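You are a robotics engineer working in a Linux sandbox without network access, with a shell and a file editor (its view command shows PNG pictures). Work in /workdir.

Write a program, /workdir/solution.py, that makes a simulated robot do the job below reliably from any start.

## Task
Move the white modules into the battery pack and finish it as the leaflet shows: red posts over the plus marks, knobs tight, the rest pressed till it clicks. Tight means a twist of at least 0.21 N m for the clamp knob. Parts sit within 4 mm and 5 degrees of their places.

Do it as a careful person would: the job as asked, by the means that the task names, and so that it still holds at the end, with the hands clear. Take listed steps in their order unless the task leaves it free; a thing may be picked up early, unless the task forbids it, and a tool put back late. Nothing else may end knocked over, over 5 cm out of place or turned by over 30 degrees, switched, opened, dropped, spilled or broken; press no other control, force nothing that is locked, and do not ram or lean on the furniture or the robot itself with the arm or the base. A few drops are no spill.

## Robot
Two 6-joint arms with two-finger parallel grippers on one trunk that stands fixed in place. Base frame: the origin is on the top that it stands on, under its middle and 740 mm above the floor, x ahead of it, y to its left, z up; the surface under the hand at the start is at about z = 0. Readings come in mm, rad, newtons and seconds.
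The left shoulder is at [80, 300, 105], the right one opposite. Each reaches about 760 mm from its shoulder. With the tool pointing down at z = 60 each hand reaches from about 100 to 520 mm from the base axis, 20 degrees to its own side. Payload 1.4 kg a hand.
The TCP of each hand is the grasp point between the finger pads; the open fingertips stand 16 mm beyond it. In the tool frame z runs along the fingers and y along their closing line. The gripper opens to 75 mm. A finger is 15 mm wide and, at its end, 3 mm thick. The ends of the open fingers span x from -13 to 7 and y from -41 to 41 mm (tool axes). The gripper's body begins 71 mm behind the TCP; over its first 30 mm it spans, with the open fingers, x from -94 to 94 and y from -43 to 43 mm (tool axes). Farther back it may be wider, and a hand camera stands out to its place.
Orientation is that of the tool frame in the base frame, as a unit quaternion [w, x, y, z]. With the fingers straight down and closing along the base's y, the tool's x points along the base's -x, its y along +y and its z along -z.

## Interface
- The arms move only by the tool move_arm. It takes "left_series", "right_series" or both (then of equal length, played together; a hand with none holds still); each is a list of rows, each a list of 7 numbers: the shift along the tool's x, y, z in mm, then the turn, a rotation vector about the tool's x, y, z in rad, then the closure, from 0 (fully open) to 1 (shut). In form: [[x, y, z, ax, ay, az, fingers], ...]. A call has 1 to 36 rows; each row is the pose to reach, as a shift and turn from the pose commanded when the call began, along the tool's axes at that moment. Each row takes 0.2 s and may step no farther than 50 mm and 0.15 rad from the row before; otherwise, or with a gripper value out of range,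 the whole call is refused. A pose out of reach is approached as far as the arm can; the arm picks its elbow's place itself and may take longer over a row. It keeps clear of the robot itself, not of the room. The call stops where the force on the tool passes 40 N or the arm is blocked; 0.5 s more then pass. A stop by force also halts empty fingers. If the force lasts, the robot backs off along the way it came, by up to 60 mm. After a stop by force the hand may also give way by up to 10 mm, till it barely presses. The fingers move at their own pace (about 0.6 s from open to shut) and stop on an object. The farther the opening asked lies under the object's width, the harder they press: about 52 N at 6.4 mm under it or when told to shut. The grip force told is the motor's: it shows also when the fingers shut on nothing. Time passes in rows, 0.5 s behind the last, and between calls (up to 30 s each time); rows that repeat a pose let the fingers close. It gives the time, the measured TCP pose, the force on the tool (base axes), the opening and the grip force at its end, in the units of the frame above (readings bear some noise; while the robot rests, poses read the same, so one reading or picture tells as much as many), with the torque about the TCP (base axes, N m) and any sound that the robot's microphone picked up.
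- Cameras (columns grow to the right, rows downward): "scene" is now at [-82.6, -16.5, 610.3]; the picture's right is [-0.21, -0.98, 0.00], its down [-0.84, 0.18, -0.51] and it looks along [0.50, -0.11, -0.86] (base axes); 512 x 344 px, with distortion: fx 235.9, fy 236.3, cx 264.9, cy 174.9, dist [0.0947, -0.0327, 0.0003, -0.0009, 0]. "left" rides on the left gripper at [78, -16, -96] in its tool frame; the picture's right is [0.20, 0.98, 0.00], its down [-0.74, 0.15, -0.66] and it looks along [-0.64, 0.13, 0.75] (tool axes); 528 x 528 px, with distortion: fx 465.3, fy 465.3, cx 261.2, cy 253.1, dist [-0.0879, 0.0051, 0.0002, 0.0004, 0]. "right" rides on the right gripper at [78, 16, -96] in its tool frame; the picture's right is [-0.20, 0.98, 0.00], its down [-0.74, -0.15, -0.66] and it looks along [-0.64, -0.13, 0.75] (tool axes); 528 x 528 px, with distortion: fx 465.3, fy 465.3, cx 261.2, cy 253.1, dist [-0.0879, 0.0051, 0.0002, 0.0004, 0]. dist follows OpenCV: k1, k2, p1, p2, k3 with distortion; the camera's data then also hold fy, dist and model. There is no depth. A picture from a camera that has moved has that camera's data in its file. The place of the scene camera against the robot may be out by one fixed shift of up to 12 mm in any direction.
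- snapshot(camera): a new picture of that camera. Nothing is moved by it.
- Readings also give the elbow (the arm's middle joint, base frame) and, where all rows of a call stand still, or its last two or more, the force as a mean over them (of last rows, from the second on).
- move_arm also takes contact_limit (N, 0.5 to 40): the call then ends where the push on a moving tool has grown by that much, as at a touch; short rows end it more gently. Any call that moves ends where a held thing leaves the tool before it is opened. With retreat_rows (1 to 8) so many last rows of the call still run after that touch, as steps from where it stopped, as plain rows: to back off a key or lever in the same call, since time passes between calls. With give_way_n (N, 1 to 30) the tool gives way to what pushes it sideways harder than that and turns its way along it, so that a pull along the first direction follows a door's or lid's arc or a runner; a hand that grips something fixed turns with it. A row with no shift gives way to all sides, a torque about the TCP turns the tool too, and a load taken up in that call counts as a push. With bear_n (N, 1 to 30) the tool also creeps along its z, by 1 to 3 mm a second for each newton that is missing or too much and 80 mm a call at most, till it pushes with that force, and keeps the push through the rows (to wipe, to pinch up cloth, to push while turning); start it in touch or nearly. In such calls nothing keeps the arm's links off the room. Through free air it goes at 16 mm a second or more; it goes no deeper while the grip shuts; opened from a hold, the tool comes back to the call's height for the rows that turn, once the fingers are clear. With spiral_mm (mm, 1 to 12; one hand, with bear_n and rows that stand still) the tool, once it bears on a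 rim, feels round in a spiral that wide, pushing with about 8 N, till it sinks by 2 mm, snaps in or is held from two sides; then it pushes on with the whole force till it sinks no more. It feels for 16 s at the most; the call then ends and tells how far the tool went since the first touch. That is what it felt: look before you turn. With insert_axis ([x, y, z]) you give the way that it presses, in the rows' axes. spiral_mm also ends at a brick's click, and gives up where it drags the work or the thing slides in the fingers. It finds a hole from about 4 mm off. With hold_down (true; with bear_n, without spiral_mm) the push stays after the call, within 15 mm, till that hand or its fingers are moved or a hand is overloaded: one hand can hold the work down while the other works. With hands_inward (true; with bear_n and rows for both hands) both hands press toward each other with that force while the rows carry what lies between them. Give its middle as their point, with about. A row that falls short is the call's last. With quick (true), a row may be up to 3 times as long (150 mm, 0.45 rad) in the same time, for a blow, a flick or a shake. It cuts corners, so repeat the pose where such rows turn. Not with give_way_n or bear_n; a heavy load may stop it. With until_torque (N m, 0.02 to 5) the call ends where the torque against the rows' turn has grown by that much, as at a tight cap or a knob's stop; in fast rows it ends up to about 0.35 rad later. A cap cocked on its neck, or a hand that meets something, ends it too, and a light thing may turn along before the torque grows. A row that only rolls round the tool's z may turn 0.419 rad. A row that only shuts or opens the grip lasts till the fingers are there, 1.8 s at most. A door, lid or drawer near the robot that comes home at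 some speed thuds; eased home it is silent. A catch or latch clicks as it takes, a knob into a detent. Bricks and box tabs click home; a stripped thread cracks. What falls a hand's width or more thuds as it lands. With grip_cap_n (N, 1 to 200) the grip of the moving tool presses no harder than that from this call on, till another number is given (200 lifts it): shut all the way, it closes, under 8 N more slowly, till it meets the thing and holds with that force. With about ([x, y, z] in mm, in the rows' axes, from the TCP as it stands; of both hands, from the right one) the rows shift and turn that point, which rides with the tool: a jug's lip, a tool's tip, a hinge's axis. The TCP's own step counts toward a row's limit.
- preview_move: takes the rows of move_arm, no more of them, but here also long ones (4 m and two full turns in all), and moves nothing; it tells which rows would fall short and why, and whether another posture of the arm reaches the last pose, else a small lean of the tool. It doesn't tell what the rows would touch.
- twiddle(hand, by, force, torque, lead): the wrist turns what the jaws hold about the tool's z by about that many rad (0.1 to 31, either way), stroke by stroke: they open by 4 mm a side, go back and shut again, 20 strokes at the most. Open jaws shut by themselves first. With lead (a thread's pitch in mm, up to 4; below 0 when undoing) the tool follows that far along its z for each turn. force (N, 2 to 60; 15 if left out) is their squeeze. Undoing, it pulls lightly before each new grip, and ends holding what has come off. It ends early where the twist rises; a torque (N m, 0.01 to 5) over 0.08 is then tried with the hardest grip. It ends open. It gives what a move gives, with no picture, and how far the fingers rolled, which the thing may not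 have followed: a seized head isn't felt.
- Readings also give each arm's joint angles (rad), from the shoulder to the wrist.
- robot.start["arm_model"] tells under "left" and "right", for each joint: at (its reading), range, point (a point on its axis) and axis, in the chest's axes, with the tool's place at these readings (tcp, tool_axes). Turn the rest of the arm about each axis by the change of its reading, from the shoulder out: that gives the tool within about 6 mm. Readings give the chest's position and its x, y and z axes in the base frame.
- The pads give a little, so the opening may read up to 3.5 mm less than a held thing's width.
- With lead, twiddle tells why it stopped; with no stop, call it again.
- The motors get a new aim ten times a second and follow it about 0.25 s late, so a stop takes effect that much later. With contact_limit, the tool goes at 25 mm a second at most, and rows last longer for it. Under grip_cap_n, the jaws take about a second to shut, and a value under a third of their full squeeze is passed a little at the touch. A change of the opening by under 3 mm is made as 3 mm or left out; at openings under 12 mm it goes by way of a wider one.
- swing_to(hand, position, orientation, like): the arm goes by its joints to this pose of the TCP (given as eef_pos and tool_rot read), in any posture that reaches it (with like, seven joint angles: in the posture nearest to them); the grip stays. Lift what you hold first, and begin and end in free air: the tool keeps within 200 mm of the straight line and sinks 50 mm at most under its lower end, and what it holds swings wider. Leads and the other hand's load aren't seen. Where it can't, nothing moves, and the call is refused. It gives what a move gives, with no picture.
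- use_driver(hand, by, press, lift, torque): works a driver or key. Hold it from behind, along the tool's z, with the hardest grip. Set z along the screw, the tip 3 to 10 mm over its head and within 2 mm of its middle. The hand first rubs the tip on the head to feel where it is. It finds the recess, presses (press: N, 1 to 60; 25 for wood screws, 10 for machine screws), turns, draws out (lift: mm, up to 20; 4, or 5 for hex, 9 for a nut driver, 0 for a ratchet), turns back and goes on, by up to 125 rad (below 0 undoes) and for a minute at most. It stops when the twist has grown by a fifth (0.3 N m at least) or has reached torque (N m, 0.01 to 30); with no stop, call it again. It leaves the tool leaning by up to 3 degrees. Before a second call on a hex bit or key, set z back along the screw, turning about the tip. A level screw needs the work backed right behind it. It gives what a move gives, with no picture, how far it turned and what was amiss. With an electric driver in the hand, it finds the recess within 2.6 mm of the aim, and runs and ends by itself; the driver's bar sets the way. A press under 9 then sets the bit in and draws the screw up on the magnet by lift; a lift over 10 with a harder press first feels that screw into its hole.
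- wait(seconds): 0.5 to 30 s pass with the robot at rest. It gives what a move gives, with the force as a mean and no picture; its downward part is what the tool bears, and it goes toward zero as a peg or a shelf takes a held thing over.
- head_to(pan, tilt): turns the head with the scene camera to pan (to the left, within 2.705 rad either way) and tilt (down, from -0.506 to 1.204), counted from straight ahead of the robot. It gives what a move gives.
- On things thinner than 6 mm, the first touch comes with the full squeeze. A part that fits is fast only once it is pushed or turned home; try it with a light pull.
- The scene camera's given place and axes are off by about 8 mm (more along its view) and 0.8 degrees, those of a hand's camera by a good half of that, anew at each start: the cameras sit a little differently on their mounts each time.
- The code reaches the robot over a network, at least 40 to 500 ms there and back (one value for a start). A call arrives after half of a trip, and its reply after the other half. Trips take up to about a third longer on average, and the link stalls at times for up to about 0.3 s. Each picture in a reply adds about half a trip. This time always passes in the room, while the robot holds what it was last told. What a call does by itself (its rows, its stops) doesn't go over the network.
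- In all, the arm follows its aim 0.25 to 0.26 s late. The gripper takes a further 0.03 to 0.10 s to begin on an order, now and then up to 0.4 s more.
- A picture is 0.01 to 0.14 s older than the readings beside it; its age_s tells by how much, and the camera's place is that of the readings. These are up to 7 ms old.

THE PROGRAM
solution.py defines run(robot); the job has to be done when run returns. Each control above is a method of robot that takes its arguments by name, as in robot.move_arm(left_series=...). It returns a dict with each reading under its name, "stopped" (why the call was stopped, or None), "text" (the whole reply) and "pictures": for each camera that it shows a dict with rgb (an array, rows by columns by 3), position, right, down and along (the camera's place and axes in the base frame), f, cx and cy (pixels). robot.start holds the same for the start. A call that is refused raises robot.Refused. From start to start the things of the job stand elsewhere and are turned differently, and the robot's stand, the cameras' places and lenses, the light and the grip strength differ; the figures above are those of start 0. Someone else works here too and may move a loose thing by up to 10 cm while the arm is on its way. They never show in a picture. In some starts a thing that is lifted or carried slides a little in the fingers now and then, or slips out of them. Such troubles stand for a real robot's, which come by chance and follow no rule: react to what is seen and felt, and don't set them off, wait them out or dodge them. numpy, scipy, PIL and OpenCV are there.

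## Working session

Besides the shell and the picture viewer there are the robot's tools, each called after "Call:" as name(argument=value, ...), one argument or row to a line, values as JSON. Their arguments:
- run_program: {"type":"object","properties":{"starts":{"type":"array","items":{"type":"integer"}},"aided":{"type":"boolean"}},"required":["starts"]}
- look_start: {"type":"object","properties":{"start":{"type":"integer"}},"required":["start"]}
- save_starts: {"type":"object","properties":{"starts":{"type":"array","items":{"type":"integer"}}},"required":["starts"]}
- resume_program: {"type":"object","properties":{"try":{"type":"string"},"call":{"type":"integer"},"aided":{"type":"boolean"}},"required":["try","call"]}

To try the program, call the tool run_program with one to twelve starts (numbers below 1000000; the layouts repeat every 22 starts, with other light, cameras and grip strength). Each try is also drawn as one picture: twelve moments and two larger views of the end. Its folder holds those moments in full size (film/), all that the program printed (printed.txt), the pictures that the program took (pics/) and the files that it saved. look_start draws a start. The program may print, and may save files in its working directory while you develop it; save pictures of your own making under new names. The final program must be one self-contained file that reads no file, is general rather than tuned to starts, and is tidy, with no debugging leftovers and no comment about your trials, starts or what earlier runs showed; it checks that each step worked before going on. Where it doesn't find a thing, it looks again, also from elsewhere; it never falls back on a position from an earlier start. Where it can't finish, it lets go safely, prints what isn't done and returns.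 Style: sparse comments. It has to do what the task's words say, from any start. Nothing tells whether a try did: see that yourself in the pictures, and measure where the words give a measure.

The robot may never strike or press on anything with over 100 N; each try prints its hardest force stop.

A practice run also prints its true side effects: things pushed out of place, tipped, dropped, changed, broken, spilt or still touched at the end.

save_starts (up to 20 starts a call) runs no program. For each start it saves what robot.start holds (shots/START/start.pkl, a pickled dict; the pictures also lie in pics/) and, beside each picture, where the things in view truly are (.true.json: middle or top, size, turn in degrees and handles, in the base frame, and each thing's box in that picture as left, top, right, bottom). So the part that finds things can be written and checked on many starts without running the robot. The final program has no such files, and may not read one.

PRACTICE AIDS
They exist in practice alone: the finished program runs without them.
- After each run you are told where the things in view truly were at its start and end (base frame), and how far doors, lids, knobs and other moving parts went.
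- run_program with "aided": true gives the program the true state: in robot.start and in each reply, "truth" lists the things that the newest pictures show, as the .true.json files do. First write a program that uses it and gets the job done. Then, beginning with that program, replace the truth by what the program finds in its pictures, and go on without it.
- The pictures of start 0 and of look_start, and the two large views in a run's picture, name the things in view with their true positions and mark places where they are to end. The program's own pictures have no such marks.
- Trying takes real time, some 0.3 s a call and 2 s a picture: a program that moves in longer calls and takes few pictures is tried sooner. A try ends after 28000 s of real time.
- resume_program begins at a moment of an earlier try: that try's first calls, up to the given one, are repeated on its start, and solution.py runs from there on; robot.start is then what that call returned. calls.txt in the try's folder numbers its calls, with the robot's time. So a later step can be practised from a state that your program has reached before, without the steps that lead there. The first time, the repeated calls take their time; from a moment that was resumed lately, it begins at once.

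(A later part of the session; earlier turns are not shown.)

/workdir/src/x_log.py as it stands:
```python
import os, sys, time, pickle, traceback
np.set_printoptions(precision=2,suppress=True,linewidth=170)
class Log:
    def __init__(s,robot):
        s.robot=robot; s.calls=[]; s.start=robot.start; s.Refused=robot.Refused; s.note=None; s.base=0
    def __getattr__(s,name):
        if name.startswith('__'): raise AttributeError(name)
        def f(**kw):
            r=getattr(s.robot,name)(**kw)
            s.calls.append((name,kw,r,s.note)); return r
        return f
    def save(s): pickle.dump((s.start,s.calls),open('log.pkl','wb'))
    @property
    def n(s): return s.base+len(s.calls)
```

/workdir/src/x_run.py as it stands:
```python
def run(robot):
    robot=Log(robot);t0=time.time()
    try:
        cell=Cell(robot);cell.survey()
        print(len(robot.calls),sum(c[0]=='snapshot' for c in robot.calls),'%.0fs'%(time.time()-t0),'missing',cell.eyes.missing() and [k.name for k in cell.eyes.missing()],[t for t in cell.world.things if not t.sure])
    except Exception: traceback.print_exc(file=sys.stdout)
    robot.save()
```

```bash
cd /workdir; cat mk.sh; wc -l src/*.py; cat src/a_base.py
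```

```text
#!/bin/sh
cat /workdir/src/[a-w]_*.py /workdir/src/x_log.py /workdir/src/x_run.py > /workdir/solution.py && python -m py_compile /workdir/solution.py
  196 src/a_base.py
  168 src/b_shapes.py
  184 src/c_models.py
  188 src/d_view.py
  240 src/e_world.py
  279 src/f_find.py
  171 src/g_arm.py
  237 src/h_plan.py
  100 src/i_cell.py
   14 src/x_log.py
    7 src/x_run.py
 1784 total
import functools
import math
import numpy as np
import cv2
from scipy.spatial import ConvexHull
from scipy.spatial.transform import Rotation

HANDS = ("left", "right")
SIDE = {"left": 1.0, "right": -1.0}
DEG = math.pi / 180


def rot(v):
    return cv2.Rodrigues(np.asarray(v, float).reshape(3, 1))[0]


def rotvec(R):
    return Rotation.from_matrix(R).as_rotvec()


def rx(a):
    c, s = math.cos(a), math.sin(a)
    return np.array([[1, 0, 0], [0, c, -s], [0, s, c]])


def ry(a):
    c, s = math.cos(a), math.sin(a)
    return np.array([[c, 0, s], [0, 1, 0], [-s, 0, c]])


def rz(a):
    c, s = math.cos(a), math.sin(a)
    return np.array([[c, -s, 0], [s, c, 0], [0, 0, 1]])


def pose(p=(0, 0, 0), R=None):
    T = np.eye(4)
    T[:3, 3] = p
    if R is not None:
        T[:3, :3] = R
    return T


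def flat(x, y, yaw, z=0.0):
    return pose((x, y, z), rz(yaw))


def inv(T):
    return pose(-T[:3, :3].T @ T[:3, 3], T[:3, :3].T)


def apply(T, P):
    return np.asarray(P, float) @ T[:3, :3].T + T[:3, 3]


def shifted(T, d):
    return pose(T[:3, 3] + d, T[:3, :3])


def yaw_of(T):
    return math.atan2(T[1, 0] - T[0, 1], T[0, 0] + T[1, 1])


def wrap(a, period=2 * math.pi):
    return (a + period / 2) % period - period / 2


def unit(v):
    v = np.asarray(v, float)
    return v / (np.linalg.norm(v) + 1e-12)


def angle_between(A, B):
    return math.acos(min(1.0, max(-1.0, (np.trace(A[:3, :3].T @ B[:3, :3]) - 1) / 2)))


def blend(A, B, s):
    return pose(A[:3, 3] + s * (B[:3, 3] - A[:3, 3]), A[:3, :3] @ rot(s * rotvec(A[:3, :3].T @ B[:3, :3])))


def cross_matrix(v):
    return np.array([[0, -v[2], v[1]], [v[2], 0, -v[0]], [-v[1], v[0], 0]])


def nudged(T, d):
    """T shifted by d[:3] and turned about its own origin by d[3:], both in the outer frame's axes."""
    return pose(T[:3, 3] + d[:3], rot(d[3:]) @ T[:3, :3])


def difference(A, B):
    return np.concatenate([A[:3, 3] - B[:3, 3], rotvec(A[:3, :3] @ B[:3, :3].T)])


def lever(r):
    """Carries a shift and turn over to a point r farther on."""
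    M = np.eye(6)
    M[:3, 3:] = -cross_matrix(r)
    return M


def both_turned(R):
    return np.kron(np.eye(2), R[:3, :3])


def spread(shift, turn):
    return np.concatenate([np.broadcast_to(shift, 3), np.broadcast_to(turn, 3) * DEG])


def from_quat(q):
    return Rotation.from_quat([q[1], q[2], q[3], q[0]]).as_matrix()


def to_quat(R):
    x, y, z, w = Rotation.from_matrix(R).as_quat()
    return [float(w), float(x), float(y), float(z)]


# Arm kinematics. Joints: pan, shoulder, elbow, wrist pitch, wrist yaw, roll; signs as for the right arm.

UPPER, FORE, FORE_BEND, WRIST = 264.0, math.hypot(245, 60), math.atan2(60, 245), 74.0
TOOL = np.array([44.0, 0.0, 166.3])
Q_LOW = np.array([-2.58, -1.535, 0.035, -1.535, -1.535, -2.059])
Q_HIGH = np.array([2.58, 2.059, 3.054, 1.535, 1.535, 2.059])
LINK_MASSES = ((1, (0, 0, 132), 1.47), (2, (-54, 0, 121), 0.98), (3, (-40, 0, 55), 0.47), (4, (0, 0, 35), 0.4),
               (5, (5, 0, 85), 0.65))


def arm_foot(hand):
    return np.array([60.0, 300.0 * SIDE[hand], 0.0])


def joints_of(hand, read):
    s = -SIDE[hand]
    return np.array([s * read[0], read[1], read[3], read[4], s * (read[5] - math.pi / 2), s * read[6]])


def joints_as_read(hand, q):
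    s = -SIDE[hand]
    return [float(v) for v in (s * q[0], q[1], 0, q[2], q[3], s * q[4] + math.pi / 2, s * q[5])]


def chain(hand, q):
    """The frames of the six joints and of the tool."""
    steps = (pose(arm_foot(hand) + (0, 0, 105), rz(q[0])), pose((20, 0, 0), ry(q[1])), pose((0, 0, UPPER), ry(q[2])),
             pose((-60, 0, 245), ry(q[3])), pose((0, 0, WRIST), rx(q[4])), pose((0, 0, 0), rz(q[5])), pose(TOOL))
    frames, T = [], np.eye(4)
    for step in steps:
        T = T @ step
        frames.append(T)
    return frames


def fk(hand, q):
    return chain(hand, q)[-1]


def jacobian(frames):
    axes = np.array([F[:3, k] for F, k in zip(frames, (2, 1, 1, 1, 0, 2))])
    return np.hstack([np.cross(axes, frames[-1][:3, 3] - np.array([F[:3, 3] for F in frames[:6]])), axes]).T


def torque_of(frames, point, force):
    """The joint torques (N m) of a force on the tool."""
    return jacobian(frames).T @ np.concatenate([force, np.cross(point - frames[-1][:3, 3], force)]) / 1000


def own_weight(frames):
    J, torque = jacobian(frames), np.zeros(6)
    for k, centre, mass in LINK_MASSES:
        r, f = apply(frames[k], centre) - frames[-1][:3, 3], -9.81e-3 * mass
        torque[:k + 1] += f * (J[2] + r[1] * J[3] - r[0] * J[4])[:k + 1]
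    return torque


def ik(hand, T, offset=0.0):
    """Joint angles, less an offset, for tool poses, and how far (rad) they stay inside the arm's limits."""
    R = T[..., :3, :3]
    x, y, z = np.moveaxis(T[..., :3, 3] - R @ TOOL - arm_foot(hand), -1, 0)
    pan = np.arctan2(y, x)
    c, s = np.cos(pan)[..., None], np.sin(pan)[..., None]
    ahead, aside = c * R[..., 0, :] + s * R[..., 1, :], c * R[..., 1, :] - s * R[..., 0, :]
    pitch = np.arctan2(ahead[..., 2], R[..., 2, 2]) % (2 * math.pi)
    r, h = np.hypot(x, y) - 20 - WRIST * np.sin(pitch), z - 105 - WRIST * np.cos(pitch)
    span = (r * r + h * h - UPPER ** 2 - FORE ** 2) / (2 * UPPER * FORE)
    bend = np.arccos(np.clip(span, -1, 1))
    shoulder = np.arctan2(r, h) - np.arctan2(FORE * np.sin(bend), UPPER + FORE * np.cos(bend))
    elbow = bend + FORE_BEND
    q = np.stack([pan, shoulder, elbow, pitch - shoulder - elbow, -np.arcsin(np.clip(aside[..., 2], -1, 1)),
                  np.arctan2(aside[..., 0], aside[..., 1])], -1) - offset
    stretch = 0.5 * (bend - 0.3) - np.maximum(span - 1, 0)
    return q, np.minimum(np.minimum(q - Q_LOW, Q_HIGH - q).min(-1), stretch)


def down(yaw, lean=0.0):
    """Tool axes for fingers pointing down, the camera behind them looking toward yaw, the tips leaning that way."""
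    return rz(yaw) @ ry(math.pi - lean)
```

```bash
cd /workdir; cat src/b_shapes.py src/c_models.py
```

```text
# Shapes: unions of convex solids, each lofted through rings of corners.

# name: hue (deg), its half width, least and most saturation, least and most brightness (the table's is 1)
COLOURS = {
    "any": (0, 180, 0, 9, 0, 9),
    "table": (141, 10, 0.21, 0.46, 0.3, 1.7),
    "sky": (158, 8, 0.62, 2.5, 0.55, 2.0),
    "orange": (-41, 13, 0.55, 2.5, 0.4, 1.9),
    "red": (3, 10, 0.5, 2.5, 0.4, 1.6),
    "green": (-159, 17, 0.48, 2.5, 0.25, 1.4),
    "brass": (-78, 10, 0.38, 1.2, 0.45, 1.9),
    "copper": (-36, 14, 0.28, 1.0, 0.35, 1.9),
    "white": (0, 180, 0, 0.09, 0.65, 3.0),
    "paper": (0, 180, 0, 0.17, 0.9, 3.0),
    "steel": (0, 180, 0, 0.08, 0.65, 3.0),
    "shiny": (0, 180, 0, 0.18, 0.25, 3.0),
    "dark": (0, 180, 0, 0.17, 0.0, 0.75),
}
COLOUR_NAMES = list(COLOURS)
ANY, TABLE = 0, 1
SHADE = np.array([{"dark": -1, "white": 1, "steel": 1}.get(name, 0) for name in COLOURS])


class Solid:
    def __init__(self, rings, colour, rims=True, ribs=True, edges=True, bulk=True):
        """rims, ribs: whether the creases along and across the rings show; bulk: whether things can run into it."""
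        rings = np.asarray(rings, float)
        m, n = rings.shape[:2]
        self.corners = rings.reshape(-1, 3)
        self.colour, self.bulk = COLOUR_NAMES.index(colour), bulk
        k = np.arange(n)
        nxt = (k + 1) % n
        sides = np.cross(rings[1:, nxt] - rings[:-1], rings[1:] - rings[:-1, nxt]).reshape(-1, 3)
        ends = [np.cross(r, r[nxt]).sum(0) for r in (rings[0], rings[-1])]
        normals = np.vstack([sides, ends])
        normals /= np.linalg.norm(normals, axis=1, keepdims=True)
        on = np.vstack([rings[:-1].reshape(-1, 3), rings[0, 0], rings[-1, 0]])
        normals *= np.sign(np.sum(normals * (on - self.corners.mean(0)), axis=1, keepdims=True))
        self.planes = np.column_stack([normals, np.sum(normals * on, axis=1)])
        low, top, rows = (m - 1) * n, (m - 1) * n + 1, []
        thin = np.linalg.norm(rings[-1, 0] - rings[0, 0]) < 0.2
        for j in range(m - 1 if thin else 0, m):
            rows += [(j * n + i, j * n + nxt[i], (j - 1) * n + i if j else low, j * n + i if j < m - 1 else top, rims)
                     for i in k]
        for j in range(0 if thin else m - 1):
            rows += [(j * n + i, (j + 1) * n + i, j * n + (i - 1) % n, j * n + i, ribs) for i in k]
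        self.wires = np.array(rows, int)[:, :2]
        self.edges = np.array(rows if edges else [], int).reshape(-1, 5)

    def moved(self, T):
        self.corners = apply(T, self.corners)
        normals = self.planes[:, :3] @ T[:3, :3].T
        self.planes = np.column_stack([normals, self.planes[:, 3] + normals @ T[:3, 3]])
        return self


def oblong(x0, x1, y0, y1, z, cut=0.0):
    if cut:
        return [(x0 + cut, y0, z), (x1 - cut, y0, z), (x1, y0 + cut, z), (x1, y1 - cut, z),
                (x1 - cut, y1, z), (x0 + cut, y1, z), (x0, y1 - cut, z), (x0, y0 + cut, z)]
    return [(x0, y0, z), (x1, y0, z), (x1, y1, z), (x0, y1, z)]


def box(x, y, hx, hy, z0, z1, colour, bevel=0.0, **kw):
    rings = [oblong(x - hx, x + hx, y - hy, y + hy, z) for z in (z0, z1 - bevel)]
    if bevel:
        rings.append(oblong(x - hx + bevel, x + hx - bevel, y - hy + bevel, y + hy - bevel, z1))
    return Solid(rings, colour, **kw)


def pillow(x, y, hx, hy, z0, z1, colour, radius, **kw):
    c = 0.586 * radius
    rings = [oblong(x - hx + i, x + hx - i, y - hy + i, y + hy - i, z, c - 0.586 * i)
             for z, i in ((z0, c), (z0 + c, 0), (z1 - c, 0), (z1, c))]
    return Solid(rings, colour, rims=False, ribs=False, **kw)


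def turned(x, y, profile, colour, n=16, **kw):
    a = np.arange(n) * 2 * math.pi / n
    grow = 1.0 if n < 12 else 2 / (1 + math.cos(math.pi / n))
    rings = [np.column_stack([x + grow * r * np.cos(a), y + grow * r * np.sin(a), z + 0 * a]) for r, z in profile]
    return Solid(rings, colour, **{"ribs": False, **kw})


def mark(x, y, hx, hy, z, colour):
    return box(x, y, hx, hy, z - 0.05, z + 0.05, colour, bulk=False)


def dot(x, y, r, z, colour):
    return turned(x, y, ((r, z - 0.05), (r, z + 0.05)), colour, bulk=False)


def socket(x, y, hx, hy, wall, z0, z1, colour, bevel=1.5):
    walls = []
    for s in (-1, 1):
        for outer, inner in (((x + s * hx, y, 0, hy), (-s * wall, 0)), ((x, y + s * hy, hx, 0), (0, -s * wall))):
            cx, cy, ax, ay = outer
            rings = []
            for z, part in ((z0, 1.0), (z1 - bevel, 1.0), (z1, 1 - bevel / wall)):
                xs = sorted((cx - ax, cx + ax + part * inner[0]))
                ys = sorted((cy - ay, cy + ay + part * inner[1]))
                rings.append(oblong(*xs, *ys, z))
            walls.append(Solid(rings, colour))
    return walls


class Shape:
    def __init__(self, solids):
        self.solids = solids
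        corner_at = np.cumsum([0] + [len(s.corners) for s in solids])
        face_at = np.cumsum([0] + [len(s.planes) for s in solids])
        self.corners = np.vstack([s.corners for s in solids])
        self.planes = np.vstack([s.planes for s in solids])
        self.solid_of_face = np.repeat(np.arange(len(solids)), np.diff(face_at))
        self.edges = np.vstack([s.edges + (c, c, f, f, 0) for s, c, f in zip(solids, corner_at, face_at)])
        self.colours = np.array([s.colour for s in solids])
        self.low, self.high = self.corners.min(0), self.corners.max(0)
        self.middle = (self.low + self.high) / 2
        self.radius = float(np.linalg.norm(self.corners - self.middle, axis=1).max())
        self.hull = self.corners[ConvexHull(self.corners).vertices]

    def cast(self, eye, rays):
        """For rays from eye (shape's frame): the inverse depth of the first hit, 0 for a miss, and its solid."""
        den = self.planes[:, 3] - self.planes[:, :3] @ eye
        den[np.abs(den) < 1e-3] = 1e-3
        slopes = (self.planes[:, :3] / den[:, None]).astype(np.float32)
        rays = rays.astype(np.float32)
        front = den < 0
        ids, first = np.unique(self.solid_of_face[front], return_index=True)
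        back = ~front & np.isin(self.solid_of_face, ids)
        if not len(ids):
            return np.zeros(len(rays)), np.zeros(len(rays), int)
        enter = np.minimum.reduceat(slopes[front] @ rays.T, first)
        leave = np.maximum.reduceat(slopes[back] @ rays.T, np.unique(self.solid_of_face[back], return_index=True)[1])
        enter[enter < np.maximum(leave, 0)] = 0
        best = enter.argmax(0)
        return enter[best, np.arange(len(rays))], ids[best]

    def body(self):
        """Points along the edges of the bulky solids, these solids' planes, and where each solid's planes begin."""
        solids, points = [s for s in self.solids if s.bulk], []
        for solid in solids:
            for a, b in solid.corners[solid.wires]:
                points.append(np.linspace(a, b, int(np.linalg.norm(b - a) / 7) + 2))
        points = np.vstack(points)
        points = points[np.unique(np.round(points / 1.5), axis=0, return_index=True)[1]]
        return points, np.vstack([s.planes for s in solids]), np.cumsum([0] + [len(s.planes) for s in solids[:-1]])

    def distance(self, P, most):
        """At most the distance from the nearest of these points; below 0 for one inside."""
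        P = P[np.all((P > self.low - most) & (P < self.high + most), axis=1)]
        if not len(P):
            return most
        _, planes, first = self.body
        return min(most, np.maximum.reduceat(planes[:, :3] @ P.T - planes[:, 3:], first).min())


def gap_between(a, A, b, B, most):
    if np.linalg.norm(apply(A, a.middle) - apply(B, b.middle)) > a.radius + b.radius + most:
        return most
    M = inv(A) @ B
    hull = apply(M, b.hull)
    if np.any(hull.min(0) > a.high + most) or np.any(hull.max(0) < a.low - most):
        return most
    return min(a.distance(apply(M, b.body[0]), most), b.distance(apply(inv(M), a.body[0]), most))


# The robot. A finger, in the tool's frame: height, least and greatest x, inner and outer face.

FINGER = ((16.0, -5.7, 6.0, 0.0, 2.9), (-11.4, -30.3, 6.2, 0.85, 7.7), (-52.0, -53.5, 6.3, 2.0, 24.5),
          (-71.0, -94.0, 8.0, 2.0, 25.0))
LINKS = [Shape([box(x, 0, hx, hy, z0, z1, "any", edges=False) for x, hx, hy, z0, z1 in boxes]) for boxes in (
    [(5, 46, 44, -105, 35)], [(0, 32, 38, -30, 295)], [(-25, 58, 40, -36, 110), (-55, 34, 34, 110, 278)], [(0, 38, 38, -30, 105)],
    [(0, 36, 36, -30, 30)], [(0, 36, 36, 0, 70)])]
TRUNK = Shape([turned(0, 0, ((58, 0), (58, 14)), "any", edges=False), box(0, 0, 36, 36, 0, 40, "any", edges=False),
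               Solid([oblong(-26, 26, -26, 26, 0), oblong(-186, -134, -26, 26, 560)], "any", edges=False)] +
              [s for y in (-300, 300) for s in (box(60, y, 40, 104, 0, 5, "any", edges=False),
                                                box(60, y, 40, 40, 0, 135, "any", edges=False))])


CASING = Shape([box(-42, 0, 54, 66, -105, -66, "any"), box(52, 0, 46, 42, -125, -70, "any")])


def finger_solids(gap):
    solids = []
    for s in (-1, 1):
        rings = [oblong(x0, x1, *sorted((s * (gap / 2 + i), s * (gap / 2 + o))), z) for z, x0, x1, i, o in FINGER]
        solids += [Solid(rings[k:k + 2], "dark", rims=False, ribs=False, edges=k < 2) for k in range(3)]
    return solids


@functools.lru_cache(32)
def fingers_shape(gap):
    return Shape(finger_solids(gap))


@functools.lru_cache(8)
def gripper_shape(gap):
    return Shape([box(-42, 0, 54, 75, -100, -63, "dark", edges=False)] + finger_solids(gap))


# The parts, upright, with the origin in the middle of the foot.

BAY, POST, STUD, FLOOR = 66.0, 43.0, 160.0, 10.0
BOTH = (-1, 1)


def ramp(x0, x1, y0, y1, z0, z1, bevel, inset, colour):
    rings = [oblong(x0, x1, y0, y1, z0), oblong(x0, x1, y0, y1, z1 - bevel),
             oblong(*(np.array([x0, x1, y0, y1]) + bevel * np.array(inset)), z1)]
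    return Solid(rings, colour)


def chassis_solids():
    solids = [box(0, -24, 175.6, 89.5, FLOOR - 0.1, FLOOR, "steel"), box(0, -24, 175, 89, 0, FLOOR - 0.2, "any", edges=False)]
    for s in BOTH:
        solids += [ramp(-146.0, 146.0, 58.5, 65.5, FLOOR, 27.5, 2.0, (0, 0, 1, 0), "dark"),
                   ramp(139.7, 146.8, -58.5, 58.5, FLOOR, 38.0, 2.0, (1, 0, 0, 0), "dark"),
                   turned(STUD, 0, ((6, FLOOR), (6, 67)), "shiny"), turned(STUD, 0, ((3, 67), (3, 83), (2, 84)), "shiny")]
        solids += [ramp(k * BAY - 7.25, k * BAY + 7.25, 48.4, 59.0, FLOOR, 28.0, 2.5, (1, -1, 1, 0), "dark") for k in range(-2, 3)]
        solids += [mark((k - 1.5) * BAY, 36, 11, 2.75, FLOOR, "dark" if k % 2 else "red") for k in range(4)]
        solids += [mark((k - 1.5) * BAY, 36, 2.75, 11, FLOOR, "red") for k in (0, 2)]
        if s < 0:
            for solid in solids[2:]:
                solid.moved(flat(0, 0, math.pi))
    return solids + socket(-75, -94, 25.55, 9.57, 5, FLOOR, 21.2, "dark") + socket(75, -94, 20.55, 12.55, 5, FLOOR, 21.2, "orange")


def module_solids():
    solids = [Solid([oblong(-25 + i, 25 - i, -58 + i, 58 - i, z, 0.8) for z, i in ((0, 1.5), (5, 0.3))], "dark", False, False),
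              pillow(0, 0, 25, 58, 4.5, 57, "white", 1.5)]
    for s, colour in ((1, "red"), (-1, "dark")):
        solids += [mark(0, s * 43.3, 21, 11.2, 57, colour), turned(0, s * POST, ((9, 57), (9, 59.5)), colour, n=12),
                   turned(0, s * POST, ((4, 59.5), (4, 70.3), (2.5, 72)), "copper", n=12, rims=False)]
    return solids


def spacer_solids():
    return [box(0, 0, 6.6, 47.4, 0, 54.6, "dark"), box(0, 0, 6.6, 11, 54.6, 80.6, "dark")]


def frame_solids():
    return [solid for s in BOTH for solid in (box(0, s * 21, 144, 6, 0, 8, "brass"), box(s * 160, 0, 16, 27, 0, 8, "brass"),
                                              dot(s * STUD, 0, 4.1, 8, "any"))]


def knob_solids():
    return [turned(0, 0, ((7.5, 0), (7.5, 16)), "any"), turned(0, 0, ((15.1, 16), (15.1, 30)), "sky", n=10), dot(0, 0, 3.45, 30, "any")]


def link_solids():
    return [pillow(0, 0, 44, 9.9, 0, 18, "orange", 1.3)] + [dot(s * BAY / 2, 0, 6.1, 18, "dark") for s in BOTH]


def cap_solids(colour):
    return [turned(0, 0, ((10, 0), (10, 19), (8, 21)), colour)]


def monitor_solids():
    return [box(0, 0, 20, 4, 0, 11, "dark"), pillow(0, 0, 28.2, 10.9, 9.3, 49.2, "green", 2.2),
            mark(0, 31.2, 23, 8.2, 10.9, "white").moved(pose(R=rx(math.pi / 2)))]


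def plug_solids():
    return [box(0, 0, 15, 7, 0, 11, "dark"), pillow(0, 0, 21.05, 12.9, 9.4, 27.4, "orange", 2.2), box(0, 0, 12, 5.7, 27, 41, "orange"),
            pillow(0, 0, 24, 8.4, 39.5, 53.7, "orange", 3.5)]


def stand_solids():
    return [box(0, 0, 84.2, 26, 0, 4, "steel")] + socket(-44, 0, 26.5, 10.5, 5, 4, 16, "steel") + \
        socket(44, 0, 21.6, 13.5, 5, 4, 16, "steel")


def rack_solids():
    return [box(0, 0, 105, 40, 0, 6, "steel")] + [box(k * 44 + s * 9.9, 0, 1.7, 30, 6, 21.6, "shiny") for k in range(-2, 3) for s in BOTH]


def rest_solids():
    return [box(s * 100, 0, 6, 36, 0, 14, "steel") for s in BOTH] + [box(0, 0, 100, 8, 0, 4, "steel")]


def leaflet_solids():
    return [Solid([oblong(-218, 218, -2, 170, 0), oblong(-218, 218, 105, 170, 280)], "any", edges=False)]


def lying(shape, R, lift=0.0):
    """The pose in which a shape, turned by R, rests on the table with its middle over the origin."""
    middle = R @ shape.middle
    return pose((-middle[0], -middle[1], lift - (shape.corners @ R[2]).min()), R)


class Grasp:
    def __init__(self, T, width, cost=0.0):
        self.T, self.width, self.cost = T, width, cost


def pinches(point, across, width, leans, toward=(0, 0, -1), cost=0.0):
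    """Grasps that close along across, with the ends of the pads on point, coming in along toward, leant by these degrees."""
    grasps = []
    for y in (unit(across), -unit(across)):
        for lean in leans:
            z = rot(y * lean * DEG) @ toward
            grasps.append(Grasp(pose(point - 10 * z, np.column_stack([np.cross(y, z), y, z])), width, cost))
    return grasps


def fan(most, step):
    return np.arange(-most, most + 1, step)


def all_round(z, width, count, first, leans):
    turns = (first + np.arange(count) / count) * math.pi
    return [g for a in turns for g in pinches((0, 0, z), (math.cos(a), math.sin(a), 0), width, leans)]


X, Y, Z = np.eye(3)


class Kind:
    def __init__(self, name, solids, count, colour, anchor, period, rests=((0, 0),), lift=0.0, mass=0.0, grasps=()):
        """colour, anchor: a patch by which it is spotted; period: of its symmetry about z; rests: its turns about x and y."""
        self.name, self.shape, self.count, self.mass = name, Shape(solids), count, mass
        self.colour, self.anchor, self.period = colour, np.array(anchor, float), period * DEG
        self.rests = [lying(self.shape, rx(a * DEG) @ ry(b * DEG), lift) for a, b in rests]
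        self.grasps = list(grasps)


CHASSIS = Kind("chassis", chassis_solids(), 1, "orange", (75, -94, 20), 360)
MODULE = Kind("module", module_solids(), 4, "red", (0, 43, 57), 360, mass=0.3, grasps=pinches((0, 0, 41), X, 50, fan(50, 10)))
SPACER = Kind("cooling spacer", spacer_solids(), 5, "dark", (0, 0, 50), 180, mass=0.04,
              grasps=pinches((0, 0, 70), X, 13.2, fan(40, 10)))
FRAME = Kind("clamp frame", frame_solids(), 1, "brass", (0, 0, 8), 180, lift=14, mass=0.15,
             grasps=[g for a in fan(32, 8) for g in pinches((0, 0, 7.3 + abs(a) / 12), Y, 54, [a], cost=abs(a - 16) / 20)])
KNOB = Kind("clamp knob", knob_solids(), 2, "sky", (0, 0, 26), 36, mass=0.02, grasps=all_round(26, 28.7, 5, 0.1, fan(36, 12)))
LINK = Kind("busbar link", link_solids(), 3, "orange", (0, 0, 14), 180, mass=0.04, grasps=pinches((0, 0, 15), Y, 19.8, fan(40, 10)))
CAP_GRASPS = all_round(16, 20, 6, 0, fan(36, 12))
RED_CAP = Kind("red cap", cap_solids("red"), 1, "red", (0, 0, 14), 1, mass=0.01, grasps=CAP_GRASPS)
BLACK_CAP = Kind("black cap", cap_solids("dark"), 1, "dark", (0, 0, 12), 1, mass=0.01, grasps=CAP_GRASPS)
MONITOR = Kind("cell monitor", monitor_solids(), 1, "green", (0, 0, 30), 360, ((-90, 0),), mass=0.04,
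               grasps=pinches((0, 0, 32), X, 56.4, fan(120, 6)) + pinches((0, 0, 39), Y, 21.8, fan(30, 10)))
PLUG = Kind("service plug", plug_solids(), 1, "orange", (0, 0, 30), 180, ((-90, 0),), mass=0.04,
            grasps=pinches((0, 0, 21), X, 42.1, fan(120, 6)) + pinches((0, 0, 46.5), Y, 16.8, fan(30, 10)))
STAND = Kind("plug stand", stand_solids(), 1, "steel", (0, 0, 4), 360)
RACK = Kind("spacer rack", rack_solids(), 1, "steel", (0, 0, 6), 180)
SLOTS = [pose((k * 44, 0, 6)) for k in range(-2, 3)]
FULL_RACK = Kind("full rack", rack_solids() + [s.moved(T) for T in SLOTS for s in spacer_solids()], 1, "dark", (0, 0, 45), 180)
REST = Kind("frame rest", rest_solids(), 1, "steel", (0, 0, 6), 180)
LEAFLET = Kind("leaflet", leaflet_solids(), 1, "white", (0, 0, 0), 360)
KINDS = (CHASSIS, FRAME, MODULE, LINK, PLUG, MONITOR, STAND, KNOB, RED_CAP, FULL_RACK, RACK, SPACER, REST, BLACK_CAP, LEAFLET)
```

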